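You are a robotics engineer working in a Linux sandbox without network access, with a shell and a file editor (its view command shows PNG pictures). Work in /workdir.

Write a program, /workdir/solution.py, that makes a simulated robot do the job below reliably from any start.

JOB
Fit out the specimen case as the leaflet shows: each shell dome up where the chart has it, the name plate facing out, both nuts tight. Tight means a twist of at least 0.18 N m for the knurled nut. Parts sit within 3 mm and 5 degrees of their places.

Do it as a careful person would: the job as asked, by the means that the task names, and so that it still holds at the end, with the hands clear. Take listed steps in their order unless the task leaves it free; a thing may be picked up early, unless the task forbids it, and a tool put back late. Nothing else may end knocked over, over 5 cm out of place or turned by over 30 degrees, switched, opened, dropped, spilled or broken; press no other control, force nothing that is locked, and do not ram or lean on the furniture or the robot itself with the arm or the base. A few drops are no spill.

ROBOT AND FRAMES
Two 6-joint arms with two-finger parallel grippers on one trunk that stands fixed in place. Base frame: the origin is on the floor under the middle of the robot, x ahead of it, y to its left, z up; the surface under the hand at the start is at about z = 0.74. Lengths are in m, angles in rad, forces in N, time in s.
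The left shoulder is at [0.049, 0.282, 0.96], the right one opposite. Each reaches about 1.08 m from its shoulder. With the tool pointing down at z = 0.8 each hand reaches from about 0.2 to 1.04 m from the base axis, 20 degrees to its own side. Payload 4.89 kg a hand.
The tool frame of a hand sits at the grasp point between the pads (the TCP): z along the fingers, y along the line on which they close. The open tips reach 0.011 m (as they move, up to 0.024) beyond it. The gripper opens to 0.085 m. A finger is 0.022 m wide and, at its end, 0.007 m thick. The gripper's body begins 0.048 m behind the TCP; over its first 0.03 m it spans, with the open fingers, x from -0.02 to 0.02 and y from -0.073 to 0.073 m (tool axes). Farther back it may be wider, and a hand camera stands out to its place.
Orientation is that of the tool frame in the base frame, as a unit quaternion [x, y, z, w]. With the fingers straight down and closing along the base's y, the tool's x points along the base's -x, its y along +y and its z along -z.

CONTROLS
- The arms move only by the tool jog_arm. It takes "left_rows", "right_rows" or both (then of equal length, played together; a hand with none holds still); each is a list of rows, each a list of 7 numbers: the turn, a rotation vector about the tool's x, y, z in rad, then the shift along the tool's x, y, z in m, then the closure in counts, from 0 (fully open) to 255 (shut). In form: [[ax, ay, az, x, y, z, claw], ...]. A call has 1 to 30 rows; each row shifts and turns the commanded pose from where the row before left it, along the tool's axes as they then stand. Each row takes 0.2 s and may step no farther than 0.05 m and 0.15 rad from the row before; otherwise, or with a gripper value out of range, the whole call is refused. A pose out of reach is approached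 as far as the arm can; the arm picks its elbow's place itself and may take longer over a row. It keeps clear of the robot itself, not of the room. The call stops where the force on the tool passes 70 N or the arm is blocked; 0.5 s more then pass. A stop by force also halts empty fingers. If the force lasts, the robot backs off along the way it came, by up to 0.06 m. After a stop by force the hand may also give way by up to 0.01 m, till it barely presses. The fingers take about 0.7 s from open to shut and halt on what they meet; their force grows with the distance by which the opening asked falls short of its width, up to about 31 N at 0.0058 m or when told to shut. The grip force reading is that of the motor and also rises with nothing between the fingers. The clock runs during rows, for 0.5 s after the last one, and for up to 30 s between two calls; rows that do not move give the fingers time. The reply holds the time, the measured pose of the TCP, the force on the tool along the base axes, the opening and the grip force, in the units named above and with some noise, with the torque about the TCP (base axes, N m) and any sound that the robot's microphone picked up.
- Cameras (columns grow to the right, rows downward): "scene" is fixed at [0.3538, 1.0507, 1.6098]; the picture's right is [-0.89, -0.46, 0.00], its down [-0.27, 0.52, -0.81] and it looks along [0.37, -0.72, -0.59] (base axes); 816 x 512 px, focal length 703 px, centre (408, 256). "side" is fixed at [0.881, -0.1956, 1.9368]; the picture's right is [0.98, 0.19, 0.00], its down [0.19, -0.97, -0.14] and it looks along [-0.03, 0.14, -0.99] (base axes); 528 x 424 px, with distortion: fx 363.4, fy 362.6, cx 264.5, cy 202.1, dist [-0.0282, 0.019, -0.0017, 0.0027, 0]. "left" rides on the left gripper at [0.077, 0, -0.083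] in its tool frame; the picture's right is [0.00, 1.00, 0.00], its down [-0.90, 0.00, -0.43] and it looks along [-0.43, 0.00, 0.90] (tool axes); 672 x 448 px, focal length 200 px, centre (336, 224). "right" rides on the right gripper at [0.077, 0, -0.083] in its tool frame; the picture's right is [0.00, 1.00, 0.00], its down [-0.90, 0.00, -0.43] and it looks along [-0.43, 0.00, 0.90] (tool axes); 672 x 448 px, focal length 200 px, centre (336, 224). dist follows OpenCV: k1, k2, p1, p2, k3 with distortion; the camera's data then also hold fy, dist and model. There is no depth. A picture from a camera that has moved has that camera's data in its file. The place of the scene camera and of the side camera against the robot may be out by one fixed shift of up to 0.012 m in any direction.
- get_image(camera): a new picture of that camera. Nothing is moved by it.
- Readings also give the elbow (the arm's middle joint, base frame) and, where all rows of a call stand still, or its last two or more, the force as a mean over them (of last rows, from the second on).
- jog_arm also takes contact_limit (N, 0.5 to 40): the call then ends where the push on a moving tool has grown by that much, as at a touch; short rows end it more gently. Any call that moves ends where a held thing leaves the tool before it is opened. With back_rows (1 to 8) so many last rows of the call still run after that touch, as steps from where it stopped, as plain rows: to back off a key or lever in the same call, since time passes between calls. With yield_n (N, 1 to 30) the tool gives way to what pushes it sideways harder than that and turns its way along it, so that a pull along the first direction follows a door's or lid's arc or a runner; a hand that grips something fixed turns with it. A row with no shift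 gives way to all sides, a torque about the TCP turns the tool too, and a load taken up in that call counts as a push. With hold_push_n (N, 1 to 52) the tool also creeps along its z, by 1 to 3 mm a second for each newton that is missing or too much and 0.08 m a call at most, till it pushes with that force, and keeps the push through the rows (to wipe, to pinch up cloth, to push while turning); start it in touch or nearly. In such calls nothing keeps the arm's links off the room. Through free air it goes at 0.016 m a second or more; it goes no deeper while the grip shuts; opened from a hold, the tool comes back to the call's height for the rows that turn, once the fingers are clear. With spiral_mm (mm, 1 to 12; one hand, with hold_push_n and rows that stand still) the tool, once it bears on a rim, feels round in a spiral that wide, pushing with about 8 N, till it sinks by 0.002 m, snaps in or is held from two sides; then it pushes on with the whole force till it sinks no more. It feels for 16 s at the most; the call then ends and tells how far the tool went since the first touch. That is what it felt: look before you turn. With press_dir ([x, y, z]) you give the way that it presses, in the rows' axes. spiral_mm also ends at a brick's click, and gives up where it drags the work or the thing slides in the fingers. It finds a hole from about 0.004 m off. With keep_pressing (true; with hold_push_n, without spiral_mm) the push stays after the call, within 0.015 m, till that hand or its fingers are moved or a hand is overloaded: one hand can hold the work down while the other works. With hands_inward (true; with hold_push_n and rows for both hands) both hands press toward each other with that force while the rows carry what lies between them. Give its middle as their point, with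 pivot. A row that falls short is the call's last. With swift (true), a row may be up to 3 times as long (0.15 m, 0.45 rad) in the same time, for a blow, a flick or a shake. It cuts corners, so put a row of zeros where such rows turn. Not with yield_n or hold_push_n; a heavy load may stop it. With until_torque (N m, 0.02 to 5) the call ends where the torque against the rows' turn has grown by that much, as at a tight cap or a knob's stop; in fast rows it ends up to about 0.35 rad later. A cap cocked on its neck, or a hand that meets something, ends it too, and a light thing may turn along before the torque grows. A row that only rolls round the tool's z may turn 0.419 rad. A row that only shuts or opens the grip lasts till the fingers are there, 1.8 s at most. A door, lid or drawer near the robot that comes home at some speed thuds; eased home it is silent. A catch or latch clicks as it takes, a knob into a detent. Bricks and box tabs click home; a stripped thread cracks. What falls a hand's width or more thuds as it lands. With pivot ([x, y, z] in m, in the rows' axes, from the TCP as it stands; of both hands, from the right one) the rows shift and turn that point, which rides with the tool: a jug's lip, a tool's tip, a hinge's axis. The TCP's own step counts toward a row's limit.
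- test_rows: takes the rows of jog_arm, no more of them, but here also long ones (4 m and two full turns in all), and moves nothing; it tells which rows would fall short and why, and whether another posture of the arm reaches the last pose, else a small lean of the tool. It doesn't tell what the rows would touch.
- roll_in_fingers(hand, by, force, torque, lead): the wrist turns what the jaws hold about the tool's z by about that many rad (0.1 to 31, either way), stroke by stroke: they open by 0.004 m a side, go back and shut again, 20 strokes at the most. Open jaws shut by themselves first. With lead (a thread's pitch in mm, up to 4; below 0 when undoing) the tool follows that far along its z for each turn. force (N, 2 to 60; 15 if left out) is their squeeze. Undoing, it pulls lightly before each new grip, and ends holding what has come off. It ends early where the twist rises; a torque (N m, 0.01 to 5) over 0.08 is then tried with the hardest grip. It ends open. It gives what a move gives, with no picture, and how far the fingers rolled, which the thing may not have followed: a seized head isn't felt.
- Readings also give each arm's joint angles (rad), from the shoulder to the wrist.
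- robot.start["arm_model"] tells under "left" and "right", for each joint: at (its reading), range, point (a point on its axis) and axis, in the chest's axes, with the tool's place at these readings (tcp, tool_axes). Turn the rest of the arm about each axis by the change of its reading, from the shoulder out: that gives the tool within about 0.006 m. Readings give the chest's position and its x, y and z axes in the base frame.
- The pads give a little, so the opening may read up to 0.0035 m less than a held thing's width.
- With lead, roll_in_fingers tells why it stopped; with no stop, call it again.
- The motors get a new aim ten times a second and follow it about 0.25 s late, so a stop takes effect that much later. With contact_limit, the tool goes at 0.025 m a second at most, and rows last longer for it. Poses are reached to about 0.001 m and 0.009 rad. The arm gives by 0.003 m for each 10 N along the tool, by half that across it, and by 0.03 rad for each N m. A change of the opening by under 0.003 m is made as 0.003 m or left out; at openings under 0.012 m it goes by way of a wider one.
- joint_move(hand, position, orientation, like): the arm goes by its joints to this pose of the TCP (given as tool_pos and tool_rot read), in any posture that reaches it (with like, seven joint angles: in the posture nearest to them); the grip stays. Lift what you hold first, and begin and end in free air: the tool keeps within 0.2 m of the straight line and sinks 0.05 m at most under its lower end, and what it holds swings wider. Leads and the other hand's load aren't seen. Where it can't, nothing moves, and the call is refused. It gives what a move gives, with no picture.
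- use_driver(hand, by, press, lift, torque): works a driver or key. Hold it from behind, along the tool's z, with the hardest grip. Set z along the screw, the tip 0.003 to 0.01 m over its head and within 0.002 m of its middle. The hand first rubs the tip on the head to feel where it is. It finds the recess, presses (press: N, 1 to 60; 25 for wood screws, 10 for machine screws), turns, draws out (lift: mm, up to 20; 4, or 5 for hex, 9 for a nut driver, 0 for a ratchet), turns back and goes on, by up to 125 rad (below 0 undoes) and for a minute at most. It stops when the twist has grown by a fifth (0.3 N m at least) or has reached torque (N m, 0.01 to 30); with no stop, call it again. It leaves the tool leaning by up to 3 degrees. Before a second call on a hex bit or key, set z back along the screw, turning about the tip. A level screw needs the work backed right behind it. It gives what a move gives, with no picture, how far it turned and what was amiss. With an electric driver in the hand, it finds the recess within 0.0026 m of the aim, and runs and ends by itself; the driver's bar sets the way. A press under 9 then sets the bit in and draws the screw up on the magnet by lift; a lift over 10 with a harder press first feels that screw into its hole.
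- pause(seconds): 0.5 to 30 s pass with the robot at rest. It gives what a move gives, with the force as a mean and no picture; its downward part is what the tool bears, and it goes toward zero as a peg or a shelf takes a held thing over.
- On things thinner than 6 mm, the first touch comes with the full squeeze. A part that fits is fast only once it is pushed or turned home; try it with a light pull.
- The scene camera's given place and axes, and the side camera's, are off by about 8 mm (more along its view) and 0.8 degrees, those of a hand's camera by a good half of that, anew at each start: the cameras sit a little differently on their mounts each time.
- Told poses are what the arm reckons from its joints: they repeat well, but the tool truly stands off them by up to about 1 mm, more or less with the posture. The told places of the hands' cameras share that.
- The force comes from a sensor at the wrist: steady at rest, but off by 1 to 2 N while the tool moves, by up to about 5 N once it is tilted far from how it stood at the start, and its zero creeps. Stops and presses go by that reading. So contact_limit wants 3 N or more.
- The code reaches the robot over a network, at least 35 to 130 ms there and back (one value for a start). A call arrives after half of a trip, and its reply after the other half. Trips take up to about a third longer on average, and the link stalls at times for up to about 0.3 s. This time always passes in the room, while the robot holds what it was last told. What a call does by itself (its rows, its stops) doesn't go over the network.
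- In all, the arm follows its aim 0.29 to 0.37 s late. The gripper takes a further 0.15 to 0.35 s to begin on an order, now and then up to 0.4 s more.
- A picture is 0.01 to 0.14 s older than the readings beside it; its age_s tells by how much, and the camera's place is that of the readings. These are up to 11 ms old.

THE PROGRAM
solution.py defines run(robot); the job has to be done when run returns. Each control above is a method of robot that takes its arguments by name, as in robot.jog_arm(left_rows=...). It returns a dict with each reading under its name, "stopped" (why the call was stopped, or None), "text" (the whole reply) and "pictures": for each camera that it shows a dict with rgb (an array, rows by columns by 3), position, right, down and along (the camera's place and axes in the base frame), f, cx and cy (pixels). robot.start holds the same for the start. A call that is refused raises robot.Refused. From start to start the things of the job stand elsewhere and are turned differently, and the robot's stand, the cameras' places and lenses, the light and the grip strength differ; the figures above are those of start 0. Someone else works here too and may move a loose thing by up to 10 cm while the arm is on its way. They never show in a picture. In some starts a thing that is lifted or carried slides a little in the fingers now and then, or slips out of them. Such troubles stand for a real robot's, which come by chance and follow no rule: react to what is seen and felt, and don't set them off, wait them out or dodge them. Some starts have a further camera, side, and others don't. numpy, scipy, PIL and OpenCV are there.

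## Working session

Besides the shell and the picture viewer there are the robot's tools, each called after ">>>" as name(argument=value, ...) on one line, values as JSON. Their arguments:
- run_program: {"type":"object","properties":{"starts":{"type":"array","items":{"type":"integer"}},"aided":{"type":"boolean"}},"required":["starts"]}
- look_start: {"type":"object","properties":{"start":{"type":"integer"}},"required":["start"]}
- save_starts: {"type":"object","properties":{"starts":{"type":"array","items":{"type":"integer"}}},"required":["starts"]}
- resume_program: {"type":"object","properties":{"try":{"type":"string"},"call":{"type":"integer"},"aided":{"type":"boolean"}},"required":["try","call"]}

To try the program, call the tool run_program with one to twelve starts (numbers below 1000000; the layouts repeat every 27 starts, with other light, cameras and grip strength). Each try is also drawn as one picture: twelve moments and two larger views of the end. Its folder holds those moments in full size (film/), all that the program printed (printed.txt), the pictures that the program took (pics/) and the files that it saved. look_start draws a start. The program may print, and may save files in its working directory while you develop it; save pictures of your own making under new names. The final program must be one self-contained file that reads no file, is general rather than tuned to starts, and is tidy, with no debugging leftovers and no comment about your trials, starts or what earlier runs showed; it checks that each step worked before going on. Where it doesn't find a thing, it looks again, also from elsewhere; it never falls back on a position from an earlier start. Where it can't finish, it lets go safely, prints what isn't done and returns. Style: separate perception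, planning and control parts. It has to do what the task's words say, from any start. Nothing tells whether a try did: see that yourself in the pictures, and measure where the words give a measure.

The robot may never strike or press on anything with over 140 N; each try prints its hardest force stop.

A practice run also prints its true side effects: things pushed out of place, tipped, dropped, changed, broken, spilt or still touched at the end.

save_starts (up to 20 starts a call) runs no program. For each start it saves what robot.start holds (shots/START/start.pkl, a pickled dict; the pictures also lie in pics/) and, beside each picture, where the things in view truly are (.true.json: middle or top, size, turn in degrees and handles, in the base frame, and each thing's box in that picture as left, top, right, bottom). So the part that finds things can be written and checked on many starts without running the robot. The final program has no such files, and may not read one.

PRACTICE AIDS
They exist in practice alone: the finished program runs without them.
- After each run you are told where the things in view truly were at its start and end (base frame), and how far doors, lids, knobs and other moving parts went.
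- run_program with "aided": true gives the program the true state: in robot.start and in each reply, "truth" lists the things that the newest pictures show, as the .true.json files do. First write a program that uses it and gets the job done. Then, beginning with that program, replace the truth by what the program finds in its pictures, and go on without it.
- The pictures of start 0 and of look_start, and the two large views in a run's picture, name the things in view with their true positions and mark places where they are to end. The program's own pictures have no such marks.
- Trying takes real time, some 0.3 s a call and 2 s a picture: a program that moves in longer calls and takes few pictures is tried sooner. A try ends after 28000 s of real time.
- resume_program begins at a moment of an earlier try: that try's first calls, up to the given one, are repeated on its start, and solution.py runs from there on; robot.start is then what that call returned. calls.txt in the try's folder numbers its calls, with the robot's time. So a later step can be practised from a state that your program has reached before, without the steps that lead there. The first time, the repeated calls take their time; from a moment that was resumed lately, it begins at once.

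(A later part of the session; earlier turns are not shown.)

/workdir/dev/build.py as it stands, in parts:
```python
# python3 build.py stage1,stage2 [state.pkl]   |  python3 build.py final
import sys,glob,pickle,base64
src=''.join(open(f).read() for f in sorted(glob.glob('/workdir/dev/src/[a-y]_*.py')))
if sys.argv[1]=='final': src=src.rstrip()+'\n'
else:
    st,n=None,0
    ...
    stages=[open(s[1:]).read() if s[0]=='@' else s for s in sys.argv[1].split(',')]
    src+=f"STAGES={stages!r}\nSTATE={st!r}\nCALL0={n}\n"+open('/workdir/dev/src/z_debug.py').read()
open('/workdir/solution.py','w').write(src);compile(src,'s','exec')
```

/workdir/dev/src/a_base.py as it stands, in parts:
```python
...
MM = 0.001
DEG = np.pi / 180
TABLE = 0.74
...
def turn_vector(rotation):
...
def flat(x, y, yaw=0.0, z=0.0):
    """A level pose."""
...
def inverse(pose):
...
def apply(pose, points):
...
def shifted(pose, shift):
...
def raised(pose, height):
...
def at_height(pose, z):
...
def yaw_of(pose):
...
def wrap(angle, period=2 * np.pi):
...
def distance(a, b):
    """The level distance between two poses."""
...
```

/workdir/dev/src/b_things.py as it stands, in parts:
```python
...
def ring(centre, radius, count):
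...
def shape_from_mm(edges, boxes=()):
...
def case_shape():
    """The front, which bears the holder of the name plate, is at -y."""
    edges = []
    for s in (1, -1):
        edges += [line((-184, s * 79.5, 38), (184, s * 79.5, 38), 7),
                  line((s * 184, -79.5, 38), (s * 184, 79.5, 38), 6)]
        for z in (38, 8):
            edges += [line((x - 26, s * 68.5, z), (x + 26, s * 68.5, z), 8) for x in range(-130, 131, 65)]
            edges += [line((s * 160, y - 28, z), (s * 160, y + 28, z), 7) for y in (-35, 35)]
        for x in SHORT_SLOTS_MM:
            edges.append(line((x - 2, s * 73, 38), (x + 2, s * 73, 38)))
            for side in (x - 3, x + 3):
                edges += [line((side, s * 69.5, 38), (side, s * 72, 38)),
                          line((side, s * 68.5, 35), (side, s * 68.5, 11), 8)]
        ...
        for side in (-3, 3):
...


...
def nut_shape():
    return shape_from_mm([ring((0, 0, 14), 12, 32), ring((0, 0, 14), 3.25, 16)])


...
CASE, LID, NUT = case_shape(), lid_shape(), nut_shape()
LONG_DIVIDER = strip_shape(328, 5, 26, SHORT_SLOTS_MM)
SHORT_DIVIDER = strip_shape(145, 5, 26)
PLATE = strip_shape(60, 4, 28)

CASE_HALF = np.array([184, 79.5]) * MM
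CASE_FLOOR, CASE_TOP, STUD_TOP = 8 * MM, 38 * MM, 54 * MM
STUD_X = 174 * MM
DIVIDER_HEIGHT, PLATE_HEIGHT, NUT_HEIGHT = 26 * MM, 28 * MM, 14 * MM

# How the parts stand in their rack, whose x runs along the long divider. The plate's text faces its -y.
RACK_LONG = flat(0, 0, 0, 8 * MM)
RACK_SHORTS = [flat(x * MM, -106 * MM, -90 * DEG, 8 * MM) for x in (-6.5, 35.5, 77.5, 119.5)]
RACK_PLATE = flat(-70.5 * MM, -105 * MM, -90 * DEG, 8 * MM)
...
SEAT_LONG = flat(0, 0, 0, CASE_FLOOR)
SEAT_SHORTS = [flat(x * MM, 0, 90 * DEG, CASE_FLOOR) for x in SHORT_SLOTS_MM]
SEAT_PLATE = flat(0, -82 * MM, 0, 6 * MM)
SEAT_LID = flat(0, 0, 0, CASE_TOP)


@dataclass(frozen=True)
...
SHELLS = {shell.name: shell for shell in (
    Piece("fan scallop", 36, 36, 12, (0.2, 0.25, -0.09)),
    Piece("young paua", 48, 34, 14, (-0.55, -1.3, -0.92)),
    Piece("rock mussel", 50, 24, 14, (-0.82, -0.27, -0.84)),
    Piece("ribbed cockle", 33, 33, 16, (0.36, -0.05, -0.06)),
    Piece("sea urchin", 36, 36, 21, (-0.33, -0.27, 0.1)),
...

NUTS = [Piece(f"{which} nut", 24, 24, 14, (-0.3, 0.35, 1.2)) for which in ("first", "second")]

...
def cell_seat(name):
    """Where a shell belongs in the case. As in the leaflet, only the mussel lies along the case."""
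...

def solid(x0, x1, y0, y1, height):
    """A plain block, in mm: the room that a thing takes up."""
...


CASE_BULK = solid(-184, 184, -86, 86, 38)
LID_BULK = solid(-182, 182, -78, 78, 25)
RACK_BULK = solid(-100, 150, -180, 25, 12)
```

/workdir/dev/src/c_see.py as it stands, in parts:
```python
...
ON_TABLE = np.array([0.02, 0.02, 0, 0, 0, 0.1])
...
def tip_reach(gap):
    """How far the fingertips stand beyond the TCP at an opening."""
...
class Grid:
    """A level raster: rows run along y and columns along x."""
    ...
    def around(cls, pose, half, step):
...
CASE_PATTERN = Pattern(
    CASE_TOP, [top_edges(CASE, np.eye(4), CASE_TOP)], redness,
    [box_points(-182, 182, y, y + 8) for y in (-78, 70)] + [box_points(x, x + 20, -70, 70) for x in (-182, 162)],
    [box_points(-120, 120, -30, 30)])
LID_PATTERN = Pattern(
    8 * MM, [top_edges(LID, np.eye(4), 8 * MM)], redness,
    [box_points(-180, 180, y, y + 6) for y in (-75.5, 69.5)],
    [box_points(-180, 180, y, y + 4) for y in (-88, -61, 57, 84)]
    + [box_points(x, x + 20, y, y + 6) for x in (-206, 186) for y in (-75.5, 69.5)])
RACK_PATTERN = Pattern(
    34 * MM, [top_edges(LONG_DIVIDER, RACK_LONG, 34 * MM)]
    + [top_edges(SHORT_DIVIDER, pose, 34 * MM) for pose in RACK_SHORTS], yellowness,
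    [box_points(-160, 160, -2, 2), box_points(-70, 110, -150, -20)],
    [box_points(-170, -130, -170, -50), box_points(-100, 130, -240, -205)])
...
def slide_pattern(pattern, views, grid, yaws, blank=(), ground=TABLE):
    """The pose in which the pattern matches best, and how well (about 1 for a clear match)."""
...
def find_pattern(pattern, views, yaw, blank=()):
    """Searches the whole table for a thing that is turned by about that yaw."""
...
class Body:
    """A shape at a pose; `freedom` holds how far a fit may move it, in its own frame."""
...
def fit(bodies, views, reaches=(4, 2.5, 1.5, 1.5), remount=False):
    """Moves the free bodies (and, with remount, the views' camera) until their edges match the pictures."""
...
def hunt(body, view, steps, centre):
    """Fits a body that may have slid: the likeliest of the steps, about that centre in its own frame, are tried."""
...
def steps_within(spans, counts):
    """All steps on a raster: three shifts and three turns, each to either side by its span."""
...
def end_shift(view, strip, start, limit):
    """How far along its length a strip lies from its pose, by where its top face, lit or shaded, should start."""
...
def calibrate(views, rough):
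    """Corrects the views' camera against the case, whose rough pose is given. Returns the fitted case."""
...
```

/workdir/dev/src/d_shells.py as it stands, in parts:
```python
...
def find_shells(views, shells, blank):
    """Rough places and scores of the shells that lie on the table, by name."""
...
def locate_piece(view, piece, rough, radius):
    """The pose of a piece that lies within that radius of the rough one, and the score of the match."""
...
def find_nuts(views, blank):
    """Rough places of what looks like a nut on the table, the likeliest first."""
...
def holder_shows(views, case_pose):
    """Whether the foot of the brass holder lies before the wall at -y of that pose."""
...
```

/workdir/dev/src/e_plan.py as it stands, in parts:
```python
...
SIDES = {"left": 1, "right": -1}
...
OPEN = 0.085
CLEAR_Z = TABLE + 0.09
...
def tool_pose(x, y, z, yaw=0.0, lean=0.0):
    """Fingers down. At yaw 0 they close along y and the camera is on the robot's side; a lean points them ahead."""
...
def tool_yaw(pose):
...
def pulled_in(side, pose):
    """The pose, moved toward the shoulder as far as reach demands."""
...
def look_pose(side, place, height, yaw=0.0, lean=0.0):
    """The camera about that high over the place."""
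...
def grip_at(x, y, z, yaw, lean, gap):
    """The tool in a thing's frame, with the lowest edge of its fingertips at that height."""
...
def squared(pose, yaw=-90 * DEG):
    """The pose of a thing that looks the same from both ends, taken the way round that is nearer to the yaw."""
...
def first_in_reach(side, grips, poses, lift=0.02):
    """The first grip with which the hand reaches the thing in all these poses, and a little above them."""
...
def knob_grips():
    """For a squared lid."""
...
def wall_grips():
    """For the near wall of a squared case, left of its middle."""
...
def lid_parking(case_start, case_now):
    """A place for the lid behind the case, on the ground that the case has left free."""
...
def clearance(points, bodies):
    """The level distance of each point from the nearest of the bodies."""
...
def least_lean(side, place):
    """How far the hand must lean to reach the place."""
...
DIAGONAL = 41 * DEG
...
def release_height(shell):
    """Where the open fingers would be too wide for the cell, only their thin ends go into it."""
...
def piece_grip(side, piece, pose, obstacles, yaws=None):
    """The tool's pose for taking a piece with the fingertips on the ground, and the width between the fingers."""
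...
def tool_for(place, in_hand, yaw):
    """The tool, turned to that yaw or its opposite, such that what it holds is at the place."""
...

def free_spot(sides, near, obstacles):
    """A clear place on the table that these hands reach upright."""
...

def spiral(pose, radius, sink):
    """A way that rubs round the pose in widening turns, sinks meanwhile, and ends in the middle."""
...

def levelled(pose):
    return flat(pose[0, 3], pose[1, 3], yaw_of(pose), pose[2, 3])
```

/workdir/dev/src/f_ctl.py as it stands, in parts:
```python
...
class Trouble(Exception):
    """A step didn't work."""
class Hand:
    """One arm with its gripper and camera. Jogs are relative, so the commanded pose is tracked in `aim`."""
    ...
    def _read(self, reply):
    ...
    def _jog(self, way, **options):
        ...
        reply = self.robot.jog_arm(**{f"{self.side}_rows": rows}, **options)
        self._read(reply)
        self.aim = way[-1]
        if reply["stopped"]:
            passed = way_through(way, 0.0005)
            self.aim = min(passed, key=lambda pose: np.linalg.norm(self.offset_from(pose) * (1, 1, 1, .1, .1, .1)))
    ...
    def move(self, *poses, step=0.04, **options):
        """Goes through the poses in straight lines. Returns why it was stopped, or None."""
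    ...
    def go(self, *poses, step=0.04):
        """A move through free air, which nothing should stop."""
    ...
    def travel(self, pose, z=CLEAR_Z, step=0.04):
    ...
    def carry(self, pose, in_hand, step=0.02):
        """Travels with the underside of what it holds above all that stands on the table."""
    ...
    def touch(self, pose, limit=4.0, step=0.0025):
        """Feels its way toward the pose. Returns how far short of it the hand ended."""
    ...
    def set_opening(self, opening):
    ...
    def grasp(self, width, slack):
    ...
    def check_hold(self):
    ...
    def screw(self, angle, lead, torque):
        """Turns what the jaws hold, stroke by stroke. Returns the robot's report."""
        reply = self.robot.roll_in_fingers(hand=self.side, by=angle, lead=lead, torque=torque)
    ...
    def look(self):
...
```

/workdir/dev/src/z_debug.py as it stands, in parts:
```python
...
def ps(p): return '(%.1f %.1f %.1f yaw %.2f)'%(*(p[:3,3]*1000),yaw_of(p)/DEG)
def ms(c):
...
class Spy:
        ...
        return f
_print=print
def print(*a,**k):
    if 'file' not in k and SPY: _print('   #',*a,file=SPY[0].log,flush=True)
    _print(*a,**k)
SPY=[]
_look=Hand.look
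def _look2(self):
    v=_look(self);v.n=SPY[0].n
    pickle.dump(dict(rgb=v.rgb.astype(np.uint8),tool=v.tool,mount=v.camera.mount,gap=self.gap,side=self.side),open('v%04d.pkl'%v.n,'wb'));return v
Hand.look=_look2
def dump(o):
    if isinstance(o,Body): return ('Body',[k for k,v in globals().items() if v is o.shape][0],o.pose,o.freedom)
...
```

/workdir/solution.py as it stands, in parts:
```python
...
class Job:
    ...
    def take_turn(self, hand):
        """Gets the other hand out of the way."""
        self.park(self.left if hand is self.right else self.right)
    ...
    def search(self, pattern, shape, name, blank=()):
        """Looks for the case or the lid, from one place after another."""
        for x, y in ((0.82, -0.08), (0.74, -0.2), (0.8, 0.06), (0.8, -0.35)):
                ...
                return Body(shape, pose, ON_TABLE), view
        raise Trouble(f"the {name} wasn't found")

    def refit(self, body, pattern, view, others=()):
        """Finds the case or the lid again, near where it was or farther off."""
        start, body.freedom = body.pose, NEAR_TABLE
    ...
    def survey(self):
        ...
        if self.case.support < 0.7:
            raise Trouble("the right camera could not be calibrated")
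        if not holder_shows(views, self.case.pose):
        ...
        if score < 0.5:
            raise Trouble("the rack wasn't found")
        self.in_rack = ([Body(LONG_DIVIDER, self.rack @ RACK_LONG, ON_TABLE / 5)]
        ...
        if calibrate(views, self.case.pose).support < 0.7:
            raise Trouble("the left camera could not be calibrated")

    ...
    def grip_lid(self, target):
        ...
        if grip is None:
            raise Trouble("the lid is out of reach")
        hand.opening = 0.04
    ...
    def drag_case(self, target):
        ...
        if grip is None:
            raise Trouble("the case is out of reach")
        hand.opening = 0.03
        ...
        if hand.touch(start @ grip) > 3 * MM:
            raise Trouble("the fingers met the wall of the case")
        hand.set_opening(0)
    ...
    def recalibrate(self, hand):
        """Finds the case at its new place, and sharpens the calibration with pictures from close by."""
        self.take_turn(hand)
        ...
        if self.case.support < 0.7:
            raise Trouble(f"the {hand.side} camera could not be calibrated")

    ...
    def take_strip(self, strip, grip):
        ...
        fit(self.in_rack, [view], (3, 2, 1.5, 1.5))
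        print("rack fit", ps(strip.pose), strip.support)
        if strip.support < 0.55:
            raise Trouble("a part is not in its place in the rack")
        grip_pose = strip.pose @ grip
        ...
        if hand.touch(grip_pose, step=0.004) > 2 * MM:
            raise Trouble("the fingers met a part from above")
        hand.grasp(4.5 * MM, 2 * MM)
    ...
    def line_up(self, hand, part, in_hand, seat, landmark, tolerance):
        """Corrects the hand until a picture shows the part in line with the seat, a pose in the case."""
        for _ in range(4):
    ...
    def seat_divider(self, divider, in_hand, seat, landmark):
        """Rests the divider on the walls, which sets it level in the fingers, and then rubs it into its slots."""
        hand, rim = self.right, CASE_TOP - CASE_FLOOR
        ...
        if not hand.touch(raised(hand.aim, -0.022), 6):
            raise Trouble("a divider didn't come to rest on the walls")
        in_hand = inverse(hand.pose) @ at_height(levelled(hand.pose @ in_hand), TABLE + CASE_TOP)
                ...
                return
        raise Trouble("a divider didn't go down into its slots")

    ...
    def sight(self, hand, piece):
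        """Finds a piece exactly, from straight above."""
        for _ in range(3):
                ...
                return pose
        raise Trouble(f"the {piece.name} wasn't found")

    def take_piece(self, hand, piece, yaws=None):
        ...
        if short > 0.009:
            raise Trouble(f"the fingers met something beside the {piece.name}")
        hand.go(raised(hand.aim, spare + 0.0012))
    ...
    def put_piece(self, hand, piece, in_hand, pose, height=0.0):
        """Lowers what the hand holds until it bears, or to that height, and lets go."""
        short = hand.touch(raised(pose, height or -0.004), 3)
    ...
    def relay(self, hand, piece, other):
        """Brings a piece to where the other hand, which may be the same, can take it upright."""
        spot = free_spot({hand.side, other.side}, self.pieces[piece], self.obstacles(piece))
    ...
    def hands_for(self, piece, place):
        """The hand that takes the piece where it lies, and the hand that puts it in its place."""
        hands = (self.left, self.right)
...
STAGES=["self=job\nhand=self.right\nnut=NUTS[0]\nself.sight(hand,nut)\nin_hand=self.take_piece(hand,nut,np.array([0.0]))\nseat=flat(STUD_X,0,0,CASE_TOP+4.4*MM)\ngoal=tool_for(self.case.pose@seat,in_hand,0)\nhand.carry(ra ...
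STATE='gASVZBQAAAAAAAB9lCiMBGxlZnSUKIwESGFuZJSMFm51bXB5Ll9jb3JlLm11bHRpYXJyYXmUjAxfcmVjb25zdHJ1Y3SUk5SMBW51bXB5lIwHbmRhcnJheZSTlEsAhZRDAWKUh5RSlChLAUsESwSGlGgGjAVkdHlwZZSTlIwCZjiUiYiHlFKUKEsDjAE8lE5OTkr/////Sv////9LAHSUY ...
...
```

```bash
cd /workdir/dev; python3 - <<'E'
import re
p='src/b_things.py';s=open(p).read()
s=s.replace("shape_from_mm([ring((0, 0, 14), 12, 32), ring((0, 0, 14), 3.25, 16)])","shape_from_mm([ring((0, 0, 15.5), 11.7, 32), ring((0, 0, 15.5), 3, 16)])")
s=s.replace("26 * MM, 28 * MM, 14 * MM","26 * MM, 28 * MM, 15.5 * MM")
s=s.replace("SEAT_PLATE = flat(0, -82 * MM, 0, 6 * MM)","SEAT_PLATE = flat(0, -82 * MM, 0, 8 * MM)")
s=s.replace('nut", 24, 24, 14,','nut", 26, 26, 15.5,')
s=s.replace("STUD_X = 174 * MM\n","GLASS_TOP, RACK_TOP, KNOB_MIDDLE = 4 * MM, 8 * MM, np.array([0, 0, 17 * MM])\n")
s=s.replace("SEAT_LID = flat(0, 0, 0, CASE_TOP)\n","SEAT_LID = flat(0, 0, 0, CASE_TOP)\nSEAT_NUTS = [flat(x * MM, 0, 0, CASE_TOP + 4.4 * MM) for x in (174, -174)]\n")
s=s.replace('''def solid(x0''','''def nearest_cell(pose):
    """The middle of the cell in which a pose lies; both are in the frame of the case."""
    return min((cell_seat(name) for name in SHELLS), key=lambda seat: distance(seat, pose))


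def solid(x0''')
s=s.replace("CASE_HALF = np.array([184, 79.5]) * MM\n","CELL_HALF = np.array([30, 33]) * MM\n")
s=s.replace("RACK_BULK = solid(-100, 150, -180, 25, 12)\n","RACK_BULK = solid(-100, 150, -180, 25, 12)\n")
open(p,'w').write(s)

p='src/e_plan.py';s=open(p).read()
s=s.replace('''def free_spot(''','''def steering_grip(shell, pose, cell):
    """The fingertips astride the dome of a shell, and clear of the walls of its cell."""
    gap, off = 0.5 * shell.width * MM, inverse(cell) @ pose
    yaw = yaw_of(off) if shell.oblong else np.pi / 2 * (abs(off[0, 3]) > abs(off[1, 3]))
    corners = apply(flat(0, 0, yaw), [(x, gap / 2 + y, 0) for x in (-1, 1) for y in (0, 1)] * np.array([0.009, 1, 0]))
    corners = apply(flat(0, 0, yaw), [(s * x, gap / 2 + y, 0) for x, y in ((0.011, 0.007), (0.007, 0.0135)) for s in (1, -1)])
    play = CELL_HALF - 1.5 * MM - abs(corners[:, :2]).max(axis=0)
    tips = cell @ flat(*np.clip(off[:2, 3], -play, play), yaw)
    return flat(*tips[:2, 3], wrap(yaw_of(tips), np.pi), tips[2, 3]) @ grip_at(0, 0, 0.8 * shell.height * MM, 0, 0, gap), gap


def free_spot(''').replace('''    corners = apply(flat(0, 0, yaw), [(x, gap / 2 + y, 0) for x in (-1, 1) for y in (0, 1)] * np.array([0.009, 1, 0]))
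''','')
s=s.replace('''def levelled(''','''def in_place(piece, pose, place):
    return distance(pose, place) < 2.2 * MM and (not piece.oblong or abs(wrap(yaw_of(inverse(place) @ pose), np.pi)) < 4 * DEG)


def levelled(''')
open(p,'w').write(s)

p='src/f_ctl.py';s=open(p).read()
s=s.replace('''        self._read(reply)
        self.aim, self.opening = self.pose, self.gap
        return reply
''','''        self._read(reply)
        self.aim, self.opening = self.pose, self.gap
        return "torque" in (reply["stopped"] or "")
''').replace("Returns the robot's report.","Returns whether the twist has reached that torque.")
open(p,'w').write(s)

p='build.py';s=open(p).read()
s=s.replace("if sys.argv[1]=='final': src=src.rstrip()+'\\n'","if sys.argv[1]=='final': src=''.join(l for l in src.splitlines(True) if not l.lstrip().startswith('note(')).rstrip()+'\\n'")
open(p,'w').write(s)
E
cat > src/g_job.py <<'E'
# ======================================================================================
# The job
# ======================================================================================

NEAR_TABLE = np.array([0.02, 0.02, 0.001, 0.003, 0.003, 0.1])
PLATE_IN_FINGERS = np.array([0.003, 0.001, 0.002, 0, 0.02, 0.01])
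LID_IN_FINGERS = np.array([0.003, 0.003, 0.003, 0.03, 0.02, 0.03])
STRIP_IN_FINGERS = np.array([0, 0.001, 0, 0, 0, 0.01])
LID_SLIDES = steps_within((0, 6 * MM, 6 * MM, 6 * DEG, 0, 9 * DEG), (1, 7, 7, 9, 1, 37))

NUT_TORQUE = 0.28


class Job:
    def __init__(self, robot):
        self.left, self.right = Hand(robot, "left"), Hand(robot, "right")
        self.case = self.case_start = self.work = self.lid = self.rack = None
        self.strips, self.in_rack, self.seated, self.pieces = [], [], [], {}

    # ---- Shared steps

    def park(self, hand):
        pose = tool_pose(0.56, 0.5 * SIDES[hand.side], 0.98)
        if distance(hand.aim, pose) > 0.01:
            hand.opening = OPEN
            hand.travel(pose)

    def take_turn(self, hand):
        """Gets the other hand out of the way."""
        self.park(self.left if hand is self.right else self.right)
        return hand

    def look_from(self, hand, pose):
        hand.opening = OPEN
        hand.travel(pulled_in(hand.side, pose))
        return hand.look()

    def search(self, pattern, shape, name, blank=()):
        """Looks for the case or the lid, from one place after another."""
        for x, y in ((0.82, -0.08), (0.74, -0.2), (0.8, 0.06), (0.8, -0.35)):
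            view = self.look_from(self.right, tool_pose(x, y, 0.98))
            pose, score = find_pattern(pattern, [view], -90 * DEG, blank)
            note("search", name, ps(pose), score)
            if score > 0.5:
                return Body(shape, pose, ON_TABLE), view
        raise Trouble(f"the {name} wasn't found")

    def refit(self, body, view, others=()):
        """Finds the case or the lid again, near where it was or farther off."""
        start, body.freedom = body.pose, NEAR_TABLE
        pattern, name = (CASE_PATTERN, "case") if body is self.case else (LID_PATTERN, "lid")
        for radius in (0, 0.33):
            if radius:
                yaws = yaw_of(start) + np.arange(-20, 20.1, 1.5) * DEG
                body.pose, _ = slide_pattern(pattern, [view], Grid.around(start, radius, 2 * MM), yaws,
                                             ground=start[2, 3])
            fit([body, *others], [view], (6, 4, 2.5, 1.5, 1.5))
            note("refit", name, radius, ps(body.pose), body.support, body.seen, "moved", distance(start, body.pose) / MM)
            if body.support > 0.6 and body.seen > 40:
                body.pose = at_height(levelled(body.pose), start[2, 3])
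                return
        body.pose = start
        raise Trouble(f"the {name} is not where it was")

    def obstacles(self, but=None):
        return ([Body(CASE_BULK, self.case.pose), Body(LID_BULK, self.lid.pose), Body(RACK_BULK, self.rack)]
                + [Body(piece.bulk, pose) for piece, pose in self.pieces.items() if piece is not but])

    def in_case(self, pose):
        return clearance(pose[None, :3, 3], self.obstacles()[:1])[0] == 0

    def on_ground(self, pose):
        """The level pose on what lies below this one."""
        under = [clearance(pose[None, :3, 3], [body])[0] == 0 for body in self.obstacles()[:3]]
        heights = np.array([TABLE + CASE_FLOOR, self.lid.pose[2, 3] + GLASS_TOP, TABLE + RACK_TOP])
        return at_height(levelled(pose), heights[under].max(initial=TABLE))

    # ---- Getting to know the table

    def survey(self):
        self.take_turn(self.right)
        rough, first = self.search(CASE_PATTERN, CASE, "case")
        x, y = rough.pose[:2, 3]
        stations = ((-0.11, -0.32, 0.97, 0), (-0.12, -0.05, 0.89, 0), (-0.13, -0.06, 0.92, -80), (-0.13, 0.02, 0.92, 80))
        views = [first] + [self.look_from(self.right, tool_pose(x + dx, y + dy, z, yaw * DEG))
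                           for dx, dy, z, yaw in stations]
        self.case = calibrate(views, rough.pose)
        note("right camera", ms(self.right.camera), self.case.support, ps(self.case.pose))
        if self.case.support < 0.7:
            raise Trouble("the right camera could not be calibrated")
        if not holder_shows(views, self.case.pose):
            self.case.pose = self.case.pose @ flat(0, 0, np.pi)
        self.case_start = self.case.pose

        self.lid = Body(LID, find_pattern(LID_PATTERN, views[:1], -90 * DEG, [self.case])[0], ON_TABLE)
        self.refit(self.lid, views[0])
        self.rack, score = find_pattern(RACK_PATTERN, views[:3], 0, [self.case])
        note("case", ps(self.case.pose), "rack", ps(self.rack), score)
        if score < 0.5:
            raise Trouble("the rack wasn't found")
        self.strips = ([Body(LONG_DIVIDER, self.rack @ RACK_LONG, ON_TABLE / 5)]
                       + [Body(SHORT_DIVIDER, self.rack @ pose, ON_TABLE / 5) for pose in RACK_SHORTS]
                       + [Body(PLATE, self.rack @ RACK_PLATE, ON_TABLE / 5)])
        self.in_rack = list(self.strips)
        fit(self.in_rack, views[:2], (2.5, 2, 1.5))

        self.take_turn(self.left)
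        stations = ((-0.11, 0.34, 0.97, 0), (-0.12, 0.12, 0.9, 0), (-0.14, 0.12, 0.92, -80), (-0.14, 0.14, 0.92, 70))
        views = [self.look_from(self.left, tool_pose(x + dx, y + dy, z, yaw * DEG)) for dx, dy, z, yaw in stations]
        support = calibrate(views, self.case.pose).support
        note("left camera", ms(self.left.camera), support)
        if support < 0.7:
            raise Trouble("the left camera could not be calibrated")

    # ---- The lid and the case change places, so that the hands can work upright on the case

    def grip_knob(self, target):
        """Grips the lid such that the hand can bring it to the target. Returns the lid's pose in the hand."""
        hand = self.take_turn(self.right)
        height = 0.19 + self.lid.pose[2, 3] - TABLE
        self.refit(self.lid, self.look_from(hand, look_pose("right", self.lid.pose, height)))
        grip = first_in_reach("right", knob_grips(), [self.lid.pose, target], 0.05)
        if grip is None:
            raise Trouble("the lid is out of reach")
        hand.opening = 0.04
        hand.travel(raised(self.lid.pose @ grip, 0.025), CLEAR_Z + 0.02)
        if hand.touch(self.lid.pose @ grip) > 4 * MM:
            raise Trouble("the fingers met the lid from above")
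        hand.grasp(22.5 * MM, 3 * MM)
        return inverse(hand.pose) @ self.lid.pose

    def drag_case(self, target):
        hand = self.left
        start, target = squared(self.case.pose), squared(target)
        grip = first_in_reach("left", wall_grips(), [start, target], 0.03)
        if grip is None:
            raise Trouble("the case is out of reach")
        hand.opening = 0.03
        hand.travel(raised(start @ grip, 0.03))
        if hand.touch(start @ grip) > 3 * MM:
            raise Trouble("the fingers met the wall of the case")
        hand.grasp(11 * MM, 4 * MM)
        hand.move(target @ grip, step=0.01, contact_limit=12)
        self.case.pose = at_height(levelled(hand.pose @ inverse(grip) @ inverse(start) @ self.case.pose), TABLE)
        hand.set_opening(0.03)
        hand.go(raised(hand.aim, 0.04))
        self.refit(self.case, self.look_from(hand, look_pose("left", shifted(self.case.pose, (0, 0.1, 0)), 0.2)))

    def bring_case_near(self):
        hand = self.right
        grip = inverse(self.grip_knob(self.case.pose))
        work = self.lid.pose
        hand.go(raised(work @ grip, 0.066), shifted(work @ grip, (0.02, -0.22, 0.066)), step=0.02)
        self.drag_case(work)
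        self.park(self.left)
        parking = lid_parking(self.case_start, self.case.pose)
        note("work", ps(work), "case", ps(self.case.pose), "parking", ps(parking))
        hand.go(pulled_in("right", raised(parking @ grip, 0.066)), raised(parking @ grip, 0.008), step=0.02)
        hand.check_hold()
        hand.touch(raised(parking @ grip, -0.004), 3)
        hand.set_opening(0.04)
        hand.go(raised(hand.aim, 0.03))
        self.lid.pose = parking

    def recalibrate(self, hand):
        """Finds the case at its new place, and sharpens the calibration with pictures from close by."""
        self.take_turn(hand)
        side = SIDES[hand.side]
        stations = ((0.08 * side, 0.2, 0), (0.04 * side, 0.16, -85 * side), (-0.06 * side, 0.17, 0), (0, 0.16, 85 * side))
        views = [self.look_from(hand, look_pose(hand.side, shifted(self.case.pose, (0, dy, 0)), height, yaw * DEG))
                 for dy, height, yaw in stations]
        self.refit(self.case, views[0])
        self.case.freedom = ON_TABLE
        fit([self.case], views, (4, 2.5, 1.5, 1.5), remount=True)
        note(hand.side, "camera", ms(hand.camera), self.case.support)
        if self.case.support < 0.7:
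            raise Trouble(f"the {hand.side} camera could not be calibrated")

    # ---- Dividers and name plate

    def take_strip(self, strip, grip):
        hand = self.take_turn(self.right)
        if strip not in self.in_rack:
            note(self.diagnose(strip))
            raise Trouble("a part has left the rack")
        grip_pose = strip.pose @ grip
        view = self.look_from(hand, look_pose("right", strip.pose @ flat(-0.03, 0), 0.175, tool_yaw(grip_pose)))
        fit(self.in_rack, [view], (3, 2, 1.5, 1.5))
        note("rack fit", ps(strip.pose), strip.support)
        if strip.support < 0.55:
            raise Trouble("a part is not in its place in the rack")
        grip_pose = strip.pose @ grip
        hand.opening = 0.018
        hand.travel(raised(grip_pose, 0.022))
        if hand.touch(grip_pose, step=0.004) > 2 * MM:
            raise Trouble("the fingers met a part from above")
        hand.grasp(4.5 * MM, 2 * MM)
        self.in_rack.remove(strip)
        taken = inverse(hand.pose) @ strip.pose
        hand.go(raised(hand.aim, 0.015), step=0.008)
        return taken

    def line_up(self, hand, part, in_hand, seat, tolerance, landmark=None):
        """Corrects the hand until a picture shows the part in line with the seat, a pose in the case."""
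        for _ in range(4):
            hand.check_hold()
            view = hand.look()
            part.pose = view.tool @ in_hand
            if part is self.lid:
                hunt(part, view, LID_SLIDES, KNOB_MIDDLE)
            self.refit(self.case, view, [part, *self.seated])
            if landmark:
                part.pose = part.pose @ flat(end_shift(view, part, landmark, 12 * MM) or 0, 0)
            in_hand, place = inverse(view.tool) @ part.pose, self.case.pose @ seat
            off = inverse(place) @ part.pose
            note("part", ps(off), part.support, part.seen, "grip", ps(inverse(in_hand)), "tilt", turn_vector(off[:3, :3])[:2] / DEG)
            if abs(off[:2, 3]).max() < tolerance and abs(yaw_of(off)) < tolerance / 0.12:
                break
            correction = at_height(place, 0) @ inverse(at_height(levelled(part.pose), 0))
            hand.go(correction @ view.tool)
        return in_hand

    def seat_divider(self, divider, in_hand, seat, landmark):
        """Rests the divider on the walls, which sets it level in the fingers, and then rubs it into its slots."""
        hand, rim = self.right, CASE_TOP - CASE_FLOOR
        beside = seat @ flat(0, 9 * MM)
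        hand.carry(raised(self.case.pose @ beside @ inverse(in_hand), rim + 0.012), in_hand)
        divider.freedom = STRIP_IN_FINGERS
        in_hand = self.line_up(hand, divider, in_hand, beside, 1.5 * MM, landmark)
        if not hand.touch(raised(hand.aim, -0.022), 6):
            raise Trouble("a divider didn't come to rest on the walls")
        in_hand = inverse(hand.pose) @ at_height(levelled(hand.pose @ in_hand), TABLE + CASE_TOP)
        above = raised(self.case.pose @ seat @ inverse(in_hand), rim + 0.004)
        hand.go(raised(hand.aim, 0.004), above, step=0.005)
        in_hand = self.line_up(hand, divider, in_hand, seat, 0.7 * MM, landmark)
        hand.go(raised(hand.aim, -0.0055), step=0.003)
        for _ in range(3):
            hand.go(*spiral(hand.aim, 2.2 * MM, 3 * MM))
            hand.touch(at_height(hand.aim, above[2, 3] - rim - 0.008), 8, 0.004)
            left = (hand.pose @ in_hand)[2, 3] - TABLE - CASE_FLOOR
            note("left", left / MM, "grip", ps(inverse(self.case.pose @ seat) @ hand.pose))
            if left < 4 * MM:
                hand.set_opening(0.016)
                hand.go(raised(hand.aim, 0.04))
                self.seated.append(Body(divider.shape, self.case.pose @ seat))
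                return
        raise Trouble("a divider didn't go down into its slots")

    def fit_long(self):
        seat, divider = inverse(self.case.pose) @ squared(self.case.pose @ SEAT_LONG, 90 * DEG), self.strips[0]
        self.seat_divider(divider, self.take_strip(divider, grip_at(0, 0, 9 * MM, 0, 0, 5 * MM)), seat, -94 * MM)

    def fit_short(self, number):
        seat = sorted(SEAT_SHORTS, key=lambda seat: -(self.case.pose @ seat)[1, 3])[number]
        seat, divider = inverse(self.case.pose) @ squared(self.case.pose @ seat, 0), self.strips[1 + number]
        self.seat_divider(divider, self.take_strip(divider, grip_at(17 * MM, 0, 9 * MM, 0, 0, 5 * MM)), seat, -72.5 * MM)

    def fit_plate(self):
        """Slides the plate down the wall of the case into its holder; it drops the last bit."""
        hand, plate = self.right, self.strips[5]
        in_hand = self.take_strip(plate, grip_at(0, 0, PLATE_HEIGHT - 7 * MM, 0, 0, 4 * MM))
        outside = SEAT_PLATE @ flat(0, -3 * MM)
        hand.carry(raised(self.case.pose @ outside @ inverse(in_hand), 0.036), in_hand)
        plate.freedom = PLATE_IN_FINGERS
        in_hand = self.line_up(hand, plate, in_hand, outside, 0.7 * MM)
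        seat = self.case.pose @ SEAT_PLATE
        hand.touch(raised(hand.aim, -0.015), 3)
        hand.go(shifted(hand.aim, seat[:3, 1] * 3.7 * MM), step=0.002)
        for swing in (2.5, 4, 6):
            hand.touch(raised(hand.aim, -0.006), 3, 0.001)
            rubs = ((swing, 0, -0.7), (-swing, 0, -1.5), (0, 0, -2))
            hand.go(*[shifted(hand.aim, seat[:3, :3] @ rub * MM) for rub in rubs], step=0.0008)
            hand.touch(raised(hand.aim, -0.01), 3, 0.001)
            hand.check_hold()
            note("plate", ps(inverse(seat) @ hand.pose @ in_hand), "tips", (hand.pose[2, 3] - TABLE - tip_reach(0)) / MM)
            if hand.pose[2, 3] - tip_reach(0) < TABLE + CASE_TOP + 3 * MM:
                break
        else:
            raise Trouble("the name plate didn't go into its holder")
        hand.go(raised(hand.aim, 0.001))
        hand.set_opening(0.015)
        probe = seat @ grip_at(0, 8 * MM, PLATE_HEIGHT, 0, 0, 0.015)
        hand.go(raised(hand.aim, 0.018), raised(probe, 0.022))
        short = hand.touch(raised(probe, -0.004), 5)
        hand.go(raised(hand.aim, 0.04))
        note("probe", short / MM)
        if not 1 * MM < short < 6.5 * MM:
            raise Trouble("the name plate is not down in its holder")

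    # ---- Shells and nuts

    def survey_shells(self):
        hand, y = self.take_turn(self.left), self.case.pose[1, 3]
        stations = ((0.88, 0.2, 0.92), (0.86, 0.45, 0.95), (0.74, 0.36, 0.92))
        views = [self.look_from(hand, tool_pose(x, y + dy, z)) for x, dy, z in stations]
        wanted = [shell for shell in SHELLS.values() if shell not in self.pieces or not self.in_case(self.pieces[shell])]
        for name, (pose, score) in find_shells(views, wanted, self.obstacles()[:3]).items():
            note("found", name, ps(pose), score)
            self.pieces[SHELLS[name]] = pose

    def survey_nuts(self):
        hand, y = self.take_turn(self.right), self.rack[1, 3]
        stations = ((0.74, -0.1, 0.93), (0.88, -0.28, 0.95), (0.74, -0.3, 0.93))
        views = [self.look_from(hand, tool_pose(x, y + dy, z)) for x, dy, z in stations]
        wanted = [nut for nut in NUTS if nut not in self.pieces or not self.in_case(self.pieces[nut])]
        for nut, pose in zip(wanted, find_nuts(views, self.obstacles()[:3])):
            note("found", nut.name, ps(pose))
            self.pieces[nut] = pose

    def know_place(self, piece):
        if piece not in self.pieces:
            self.survey_nuts() if piece in NUTS else self.survey_shells()
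        if piece not in self.pieces:
            raise Trouble(f"the {piece.name} wasn't found")

    def sight(self, hand, piece):
        """Finds a piece exactly, from straight above."""
        for _ in range(4):
            rough = self.pieces[piece]
            lean = least_lean(hand.side, rough)
            view = self.look_from(hand, look_pose(hand.side, rough, 0.165 + 0.03 * (lean > 0), 0, lean))
            if self.in_case(rough) and piece not in NUTS:
                self.refit(self.case, view, self.seated)
            least = 0.35 if self.in_case(rough) else 0.55
            for radius in (0.02, 0.11):
                pose, score = locate_piece(view, piece, rough, radius)
                note("sight", piece.name, radius, ps(pose), score, "in case", ps(inverse(self.case.pose) @ pose))
                if score > least:
                    break
            else:
                break
            self.pieces[piece] = self.on_ground(pose)
            if distance(pose, rough) < 0.012:
                return self.pieces[piece]
        del self.pieces[piece]
        raise Trouble(f"the {piece.name} is not where it was")

    def take_piece(self, hand, piece, yaws=None):
        pose = self.pieces[piece]
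        grip, width = piece_grip(hand.side, piece, pose, self.obstacles(piece), yaws)
        hand.opening = width + (0.004 if self.in_case(pose) else 0.012)
        spare = tip_reach(width) - tip_reach(hand.opening)
        hand.travel(raised(grip, 0.045 if self.in_case(pose) else 0.03))
        short = hand.touch(raised(grip, -spare - 0.004), 3)
        note("take", piece.name, "width", width / MM, "short", short / MM, "yaw", tool_yaw(grip) / DEG)
        if short > 0.009:
            raise Trouble(f"the fingers met something beside the {piece.name}")
        hand.go(raised(hand.aim, spare + 0.0012))
        hand.grasp(width, 0.02)
        note("gap", hand.gap / MM)
        return inverse(hand.pose) @ pose

    def carry_piece(self, hand, piece, in_hand, pose):
        """Carries a piece, and keeps track of where it would have fallen."""
        try:
            hand.carry(pose, in_hand)
        finally:
            self.pieces[piece] = self.on_ground(hand.pose @ in_hand)

    def put_piece(self, hand, piece, in_hand, pose, height=0.0):
        """Lowers what the hand holds until it bears, or to that height, and lets go."""
        short = hand.touch(raised(pose, height or -0.004), 3)
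        note("put", short / MM, hand.gap / MM)
        self.pieces[piece] = self.on_ground(hand.pose @ in_hand)
        hand.set_opening(hand.gap + 0.0045)
        hand.go(raised(hand.aim, 0.035), step=0.01)

    def relay(self, hand, piece, other):
        """Brings a piece to where the other hand, which may be the same, can take it upright."""
        spot = free_spot({hand.side, other.side}, self.pieces[piece], self.obstacles(piece))
        in_hand = self.take_piece(hand, piece)
        pose = shifted(hand.pose, spot[:3, 3] - self.pieces[piece][:3, 3])
        self.carry_piece(hand, piece, in_hand, raised(pose, 0.012))
        self.put_piece(hand, piece, in_hand, pose)

    def hands_for(self, piece, place):
        """The hand that takes the piece where it lies, and the hand that puts it in its place."""
        hands = (self.left, self.right)
        costs = {(taker, putter): least_lean(taker.side, self.pieces[piece]) + 9 * least_lean(putter.side, place)
                 + 0.01 * (taker is not putter) + 0.001 * (taker.aim[2, 3] > 0.97) for taker in hands for putter in hands}
        return min(costs, key=costs.get)

    def fetch(self, piece, place):
        """Sees to it that a hand which reaches the place can take the piece upright. Returns that hand."""
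        for _ in range(3):
            self.know_place(piece)
            hand, putter = self.hands_for(piece, place)
            self.sight(self.take_turn(hand), piece)
            if self.in_case(self.pieces[piece]) or hand is putter and not least_lean(hand.side, self.pieces[piece]):
                return hand
            self.relay(hand, piece, putter)
        raise Trouble(f"the {piece.name} could not be brought within reach")

    def steer(self, hand, shell, place):
        """Moves a shell within its cell, with the fingertips on its dome."""
        pose = self.pieces[shell]
        cell = self.case.pose @ nearest_cell(inverse(self.case.pose) @ pose)
        grip, hand.opening = steering_grip(shell, pose, flat(*cell[:2, 3], yaw_of(self.case.pose), cell[2, 3]))
        hand.travel(raised(grip, 0.035))
        short = hand.touch(raised(grip, -0.005), 3)
        angle = wrap(yaw_of(inverse(pose) @ place), np.pi) * shell.oblong
        note("steer", short / MM, angle / DEG, (place[:2, 3] - pose[:2, 3]) / MM)
        hand.go(flat(*place[:2, 3], angle) @ flat(*-pose[:2, 3]) @ hand.aim, step=0.003)
        hand.go(raised(hand.aim, 0.035), step=0.01)
        self.pieces[shell] = place

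    def place_shell(self, shell):
        seat, steered = cell_seat(shell.name), 0
        for _ in range(8):
            hand = self.fetch(shell, self.case.pose @ seat)
            pose, place = self.pieces[shell], self.case.pose @ seat
            diagonals = yaw_of(self.case.pose) + np.array([DIAGONAL, -DIAGONAL])
            yaws = None
            if self.in_case(pose):
                cell = self.case.pose @ nearest_cell(inverse(self.case.pose) @ pose)
                at_home = distance(cell, place) < MM
                if not at_home:
                    place = flat(*cell[:2, 3], diagonals[0], cell[2, 3])
                    yaws = np.array([yaw_of(pose)]) if shell.oblong else diagonals
                if not in_place(shell, pose, place) and steered < 3:
                    self.steer(hand, shell, place)
                    steered += 1
                    continue
                if at_home:
                    return
            in_hand, place, steered = self.take_piece(hand, shell, yaws), self.case.pose @ seat, 0
            yaw = (tool_yaw(place @ inverse(in_hand)) if shell.oblong
                   else min(diagonals, key=lambda diagonal: abs(wrap(diagonal, np.pi) - tool_yaw(hand.aim))))
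            self.carry_piece(hand, shell, in_hand, raised(tool_for(place, in_hand, yaw), 0.04))
            self.refit(self.case, hand.look(), self.seated)
            goal = tool_for(self.case.pose @ seat, in_hand, yaw + yaw_of(inverse(place) @ self.case.pose @ seat))
            hand.go(raised(goal, 0.04))
            self.put_piece(hand, shell, in_hand, goal, release_height(shell))
        raise Trouble(f"the {shell.name} didn't come to its place")

    # ---- Lid and nuts

    def fit_lid(self):
        hand, seat = self.right, inverse(self.case.pose) @ squared(self.case.pose @ SEAT_LID)
        in_hand = self.grip_knob(self.case.pose @ seat)
        hand.go(pulled_in("right", raised(hand.aim, 0.02)), step=0.01)
        self.lid.freedom = LID_IN_FINGERS
        for radius in (2.2 * MM, 3 * MM, 3 * MM):
            hand.carry(raised(self.case.pose @ seat @ inverse(in_hand), STUD_TOP - CASE_TOP + 0.006), in_hand)
            in_hand = self.line_up(hand, self.lid, in_hand, seat, 0.7 * MM)
            hand.touch(raised(hand.aim, TABLE + STUD_TOP - 0.0015 - (hand.aim @ in_hand)[2, 3]), 3, 0.001)
            hand.go(*spiral(hand.aim, radius, 3 * MM))
            hand.touch(raised(hand.aim, -0.02), 8)
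            note("lid", ps(inverse(self.case.pose @ seat) @ hand.pose @ in_hand))
            if (hand.pose @ in_hand)[2, 3] < TABLE + CASE_TOP + 2.5 * MM:
                hand.set_opening(0.04)
                hand.go(raised(hand.aim, 0.03))
                self.lid.pose = self.case.pose @ seat
                return
        raise Trouble("the lid didn't go down over the studs")

    def follow_lid(self, view):
        """Finds the shut case by its lid."""
        before = self.lid.pose
        self.refit(self.lid, view)
        self.case.pose = self.lid.pose @ inverse(before) @ self.case.pose

    def fit_nut(self, number):
        nut, seat = NUTS[number], sorted(SEAT_NUTS, key=lambda seat: -(self.case.pose @ seat)[1, 3])[number]
        hand = self.fetch(nut, self.case.pose @ seat)
        in_hand = self.take_piece(hand, nut)
        above = raised(seat, STUD_TOP - seat[2, 3] + 0.006)
        self.carry_piece(hand, nut, in_hand, tool_for(self.case.pose @ above, in_hand, 0))
        self.follow_lid(hand.look())
        hand.go(tool_for(self.case.pose @ above, in_hand, 0))
        hand.touch(raised(hand.aim, -0.015), 3, 0.001)
        for radius in (2 * MM, 3.5 * MM, 5 * MM, None):
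            note("nut", ps(inverse(self.case.pose @ seat) @ hand.pose @ in_hand))
            if (hand.pose @ in_hand)[2, 3] < TABLE + STUD_TOP - 3.5 * MM:
                break
            if not radius:
                raise Trouble("a nut didn't go onto its stud")
            hand.go(*spiral(hand.aim, radius, 1.5 * MM))
            hand.touch(raised(hand.aim, -0.009), 3, 0.001)
        hand.check_hold()
        if not any(hand.screw(31, 1.0, NUT_TORQUE) for _ in range(6)):
            raise Trouble("a nut didn't get tight")
        note("nut", ps(inverse(self.case.pose @ seat) @ hand.pose @ in_hand))
        probe = self.case.pose @ seat @ grip_at(0, 0, NUT_HEIGHT, tool_yaw(hand.aim) - yaw_of(self.case.pose), 0, 0.015)
        hand.go(raised(hand.aim, 0.025))
        hand.set_opening(0.015)
        short = hand.touch(raised(probe, -0.004), 3)
        hand.go(raised(hand.aim, 0.03))
        note("probe", short / MM)
        if not 1 * MM < short < 6.5 * MM:
            raise Trouble("a nut is not down on the lid")

    def return_case(self):
        hand, target = self.right, squared(self.case_start @ SEAT_LID)
        in_hand = self.grip_knob(target)
        hand.move(target @ inverse(in_hand), step=0.005, contact_limit=15)
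        self.case.pose = levelled(hand.pose @ in_hand) @ inverse(self.lid.pose) @ self.case.pose
        self.lid.pose = at_height(levelled(hand.pose @ in_hand), target[2, 3])
        hand.set_opening(0.04)
        hand.go(raised(hand.aim, 0.03))

    # ---- The whole job

    def let_go(self):
        """Sets down what a hand still holds, and draws both hands back."""
        for hand in (self.left, self.right):
            if hand.holding:
                hand.touch(raised(hand.aim, -0.08), 3)
                hand.set_opening(hand.gap + 0.006)
            hand.move(pulled_in(hand.side, at_height(hand.aim, max(CLEAR_Z, hand.aim[2, 3]))))

    def keep_trying(self, name, step, *arguments):
        for _ in range(4):
            try:
                step(*arguments)
                note(self.checkpoint(name))
                return True
            except Trouble as trouble:
                print(f"{name}: {trouble}")
                self.let_go()
        return False

    def steps(self):
        yield "finding the things", self.survey
        yield "bringing the case within reach", self.bring_case_near
        for hand in (self.left, self.right):
            yield f"calibrating the {hand.side} camera", self.recalibrate, hand
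        yield "long divider", self.fit_long
        for number in range(4):
            yield f"short divider {number + 1}", self.fit_short, number
        for shell in sorted(SHELLS.values(), key=lambda shell: (self.case.pose @ cell_seat(shell.name))[1, 3]):
            yield shell.name, self.place_shell, shell
        yield "name plate", self.fit_plate
        yield "lid", self.fit_lid
        for number, nut in enumerate(NUTS):
            yield nut.name, self.fit_nut, number
        yield "putting the case back", self.return_case
E
python3 - <<'E'
p='/workdir/dev/src/z_debug.py';s=open(p).read()
a=s.index('_print=print');b=s.index('SPY=[]')
s=s[:a]+'''_print=print
def fmt(x):
    if isinstance(x,(float,np.floating)): return '%.2f'%x
    if isinstance(x,np.ndarray): return str(np.round(x,2))
    return str(x)
def note(*a):
    if a and a[0] is not None: _print('   #',*map(fmt,a),file=SPY[0].log,flush=True)
def print(*a,**k):
    if 'file' not in k and SPY: _print('   #!',*a,file=SPY[0].log,flush=True);a=(SPY[0].n,)+a
    _print(*a,**k)
'''+s[b:]
a=s.index('def dump(')
s=s[:a]+'''class Pk(pickle.Pickler):
    def persistent_id(s,o):
        if isinstance(o,Shape):
            k=[k for k,v in globals().items() if v is o]
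            if k: return ('g',k[0])
        if isinstance(o,Piece): return ('p',o.name)
        if isinstance(o,Hand): return ('h',o.side)
        if isinstance(o,Body): return None
def dump(job):
    bodies=[]
    def d(o):
        if isinstance(o,Body):
            if not any(o is b for b in bodies): bodies.append(o)
            return ('Body',[k for k,v in globals().items() if v is o.shape][0],o.pose,o.freedom,[o is b for b in bodies].index(True))
        if isinstance(o,Hand): return ('Hand',o.aim,o.opening,o.camera.mount)
        if isinstance(o,list): return ('list',[d(x) for x in o])
        if isinstance(o,dict): return ('dict',{getattr(k,'name',k):d(x) for k,x in o.items()})
        if isinstance(o,Piece): return ('piece',o.name)
        return ('raw',o)
    return {k:d(v) for k,v in vars(job).items()}
BODIES={}
def undump(d,old=None):
    P={**SHELLS,**{n.name:n for n in NUTS}}
    if d[0]=='Body': return BODIES.setdefault(d[4],Body(globals()[d[1]],d[2],d[3]))
    if d[0]=='Hand': old.aim,old.opening,old.camera.mount=d[1:];return old
    if d[0]=='list': return [undump(x) for x in d[1]]
    if d[0]=='dict': return {P.get(k,k):undump(x) for k,x in d[1].items()}
    if d[0]=='piece': return P[d[1]]
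    return d[1]
def _cp(job,name):
    pickle.dump((SPY[0].n,dump(job)),open('state_%s.pkl'%name.replace(' ','_'),'wb'));note('DONE',name)
Job.checkpoint=_cp
def _diag(job,strip):
    if getattr(job,'diag',None)!=id(strip):
        job.diag=id(strip);p=job.right.pose
        for dx,dy,yaw in ((0,0,0),(0,.08,-60),(0,-.08,60)): job.look_from(job.right,look_pose('right',shifted(p,(dx,dy,0)),.22,yaw*DEG))
Job.diagnose=_diag
def run(robot):
    SPY.clear();BODIES.clear();SPY.append(Spy(robot));job=Job(SPY[0])
    if STATE:
        import base64
        for k,d in pickle.loads(base64.b64decode(STATE)).items(): setattr(job,k,undump(d,getattr(job,k,None)))
    try:
        for st in STAGES:
            if '\\n' in st: exec(st,dict(globals(),job=job,self=job,R=job.right,L=job.left));continue
            first,last=st.replace('_',' ').split(':');on=not first
            for name,*rest in job.steps():
                on=on or name==first
                if on and not job.keep_trying(name,*rest):
                    print('FAILED',name)
                    if name[:4] in('find','brin','cali') or name=='lid': break
                if name==last: break
        for h in (job.left,job.right): job.park(h)
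    except Exception: print(traceback.format_exc()[-700:])
'''
a=s.index('class Pk');b=s.index('def dump(');s=s[:a]+s[b:]
open(p,'w').write(s)
E
python3 build.py :
```

```text
(no output)
```

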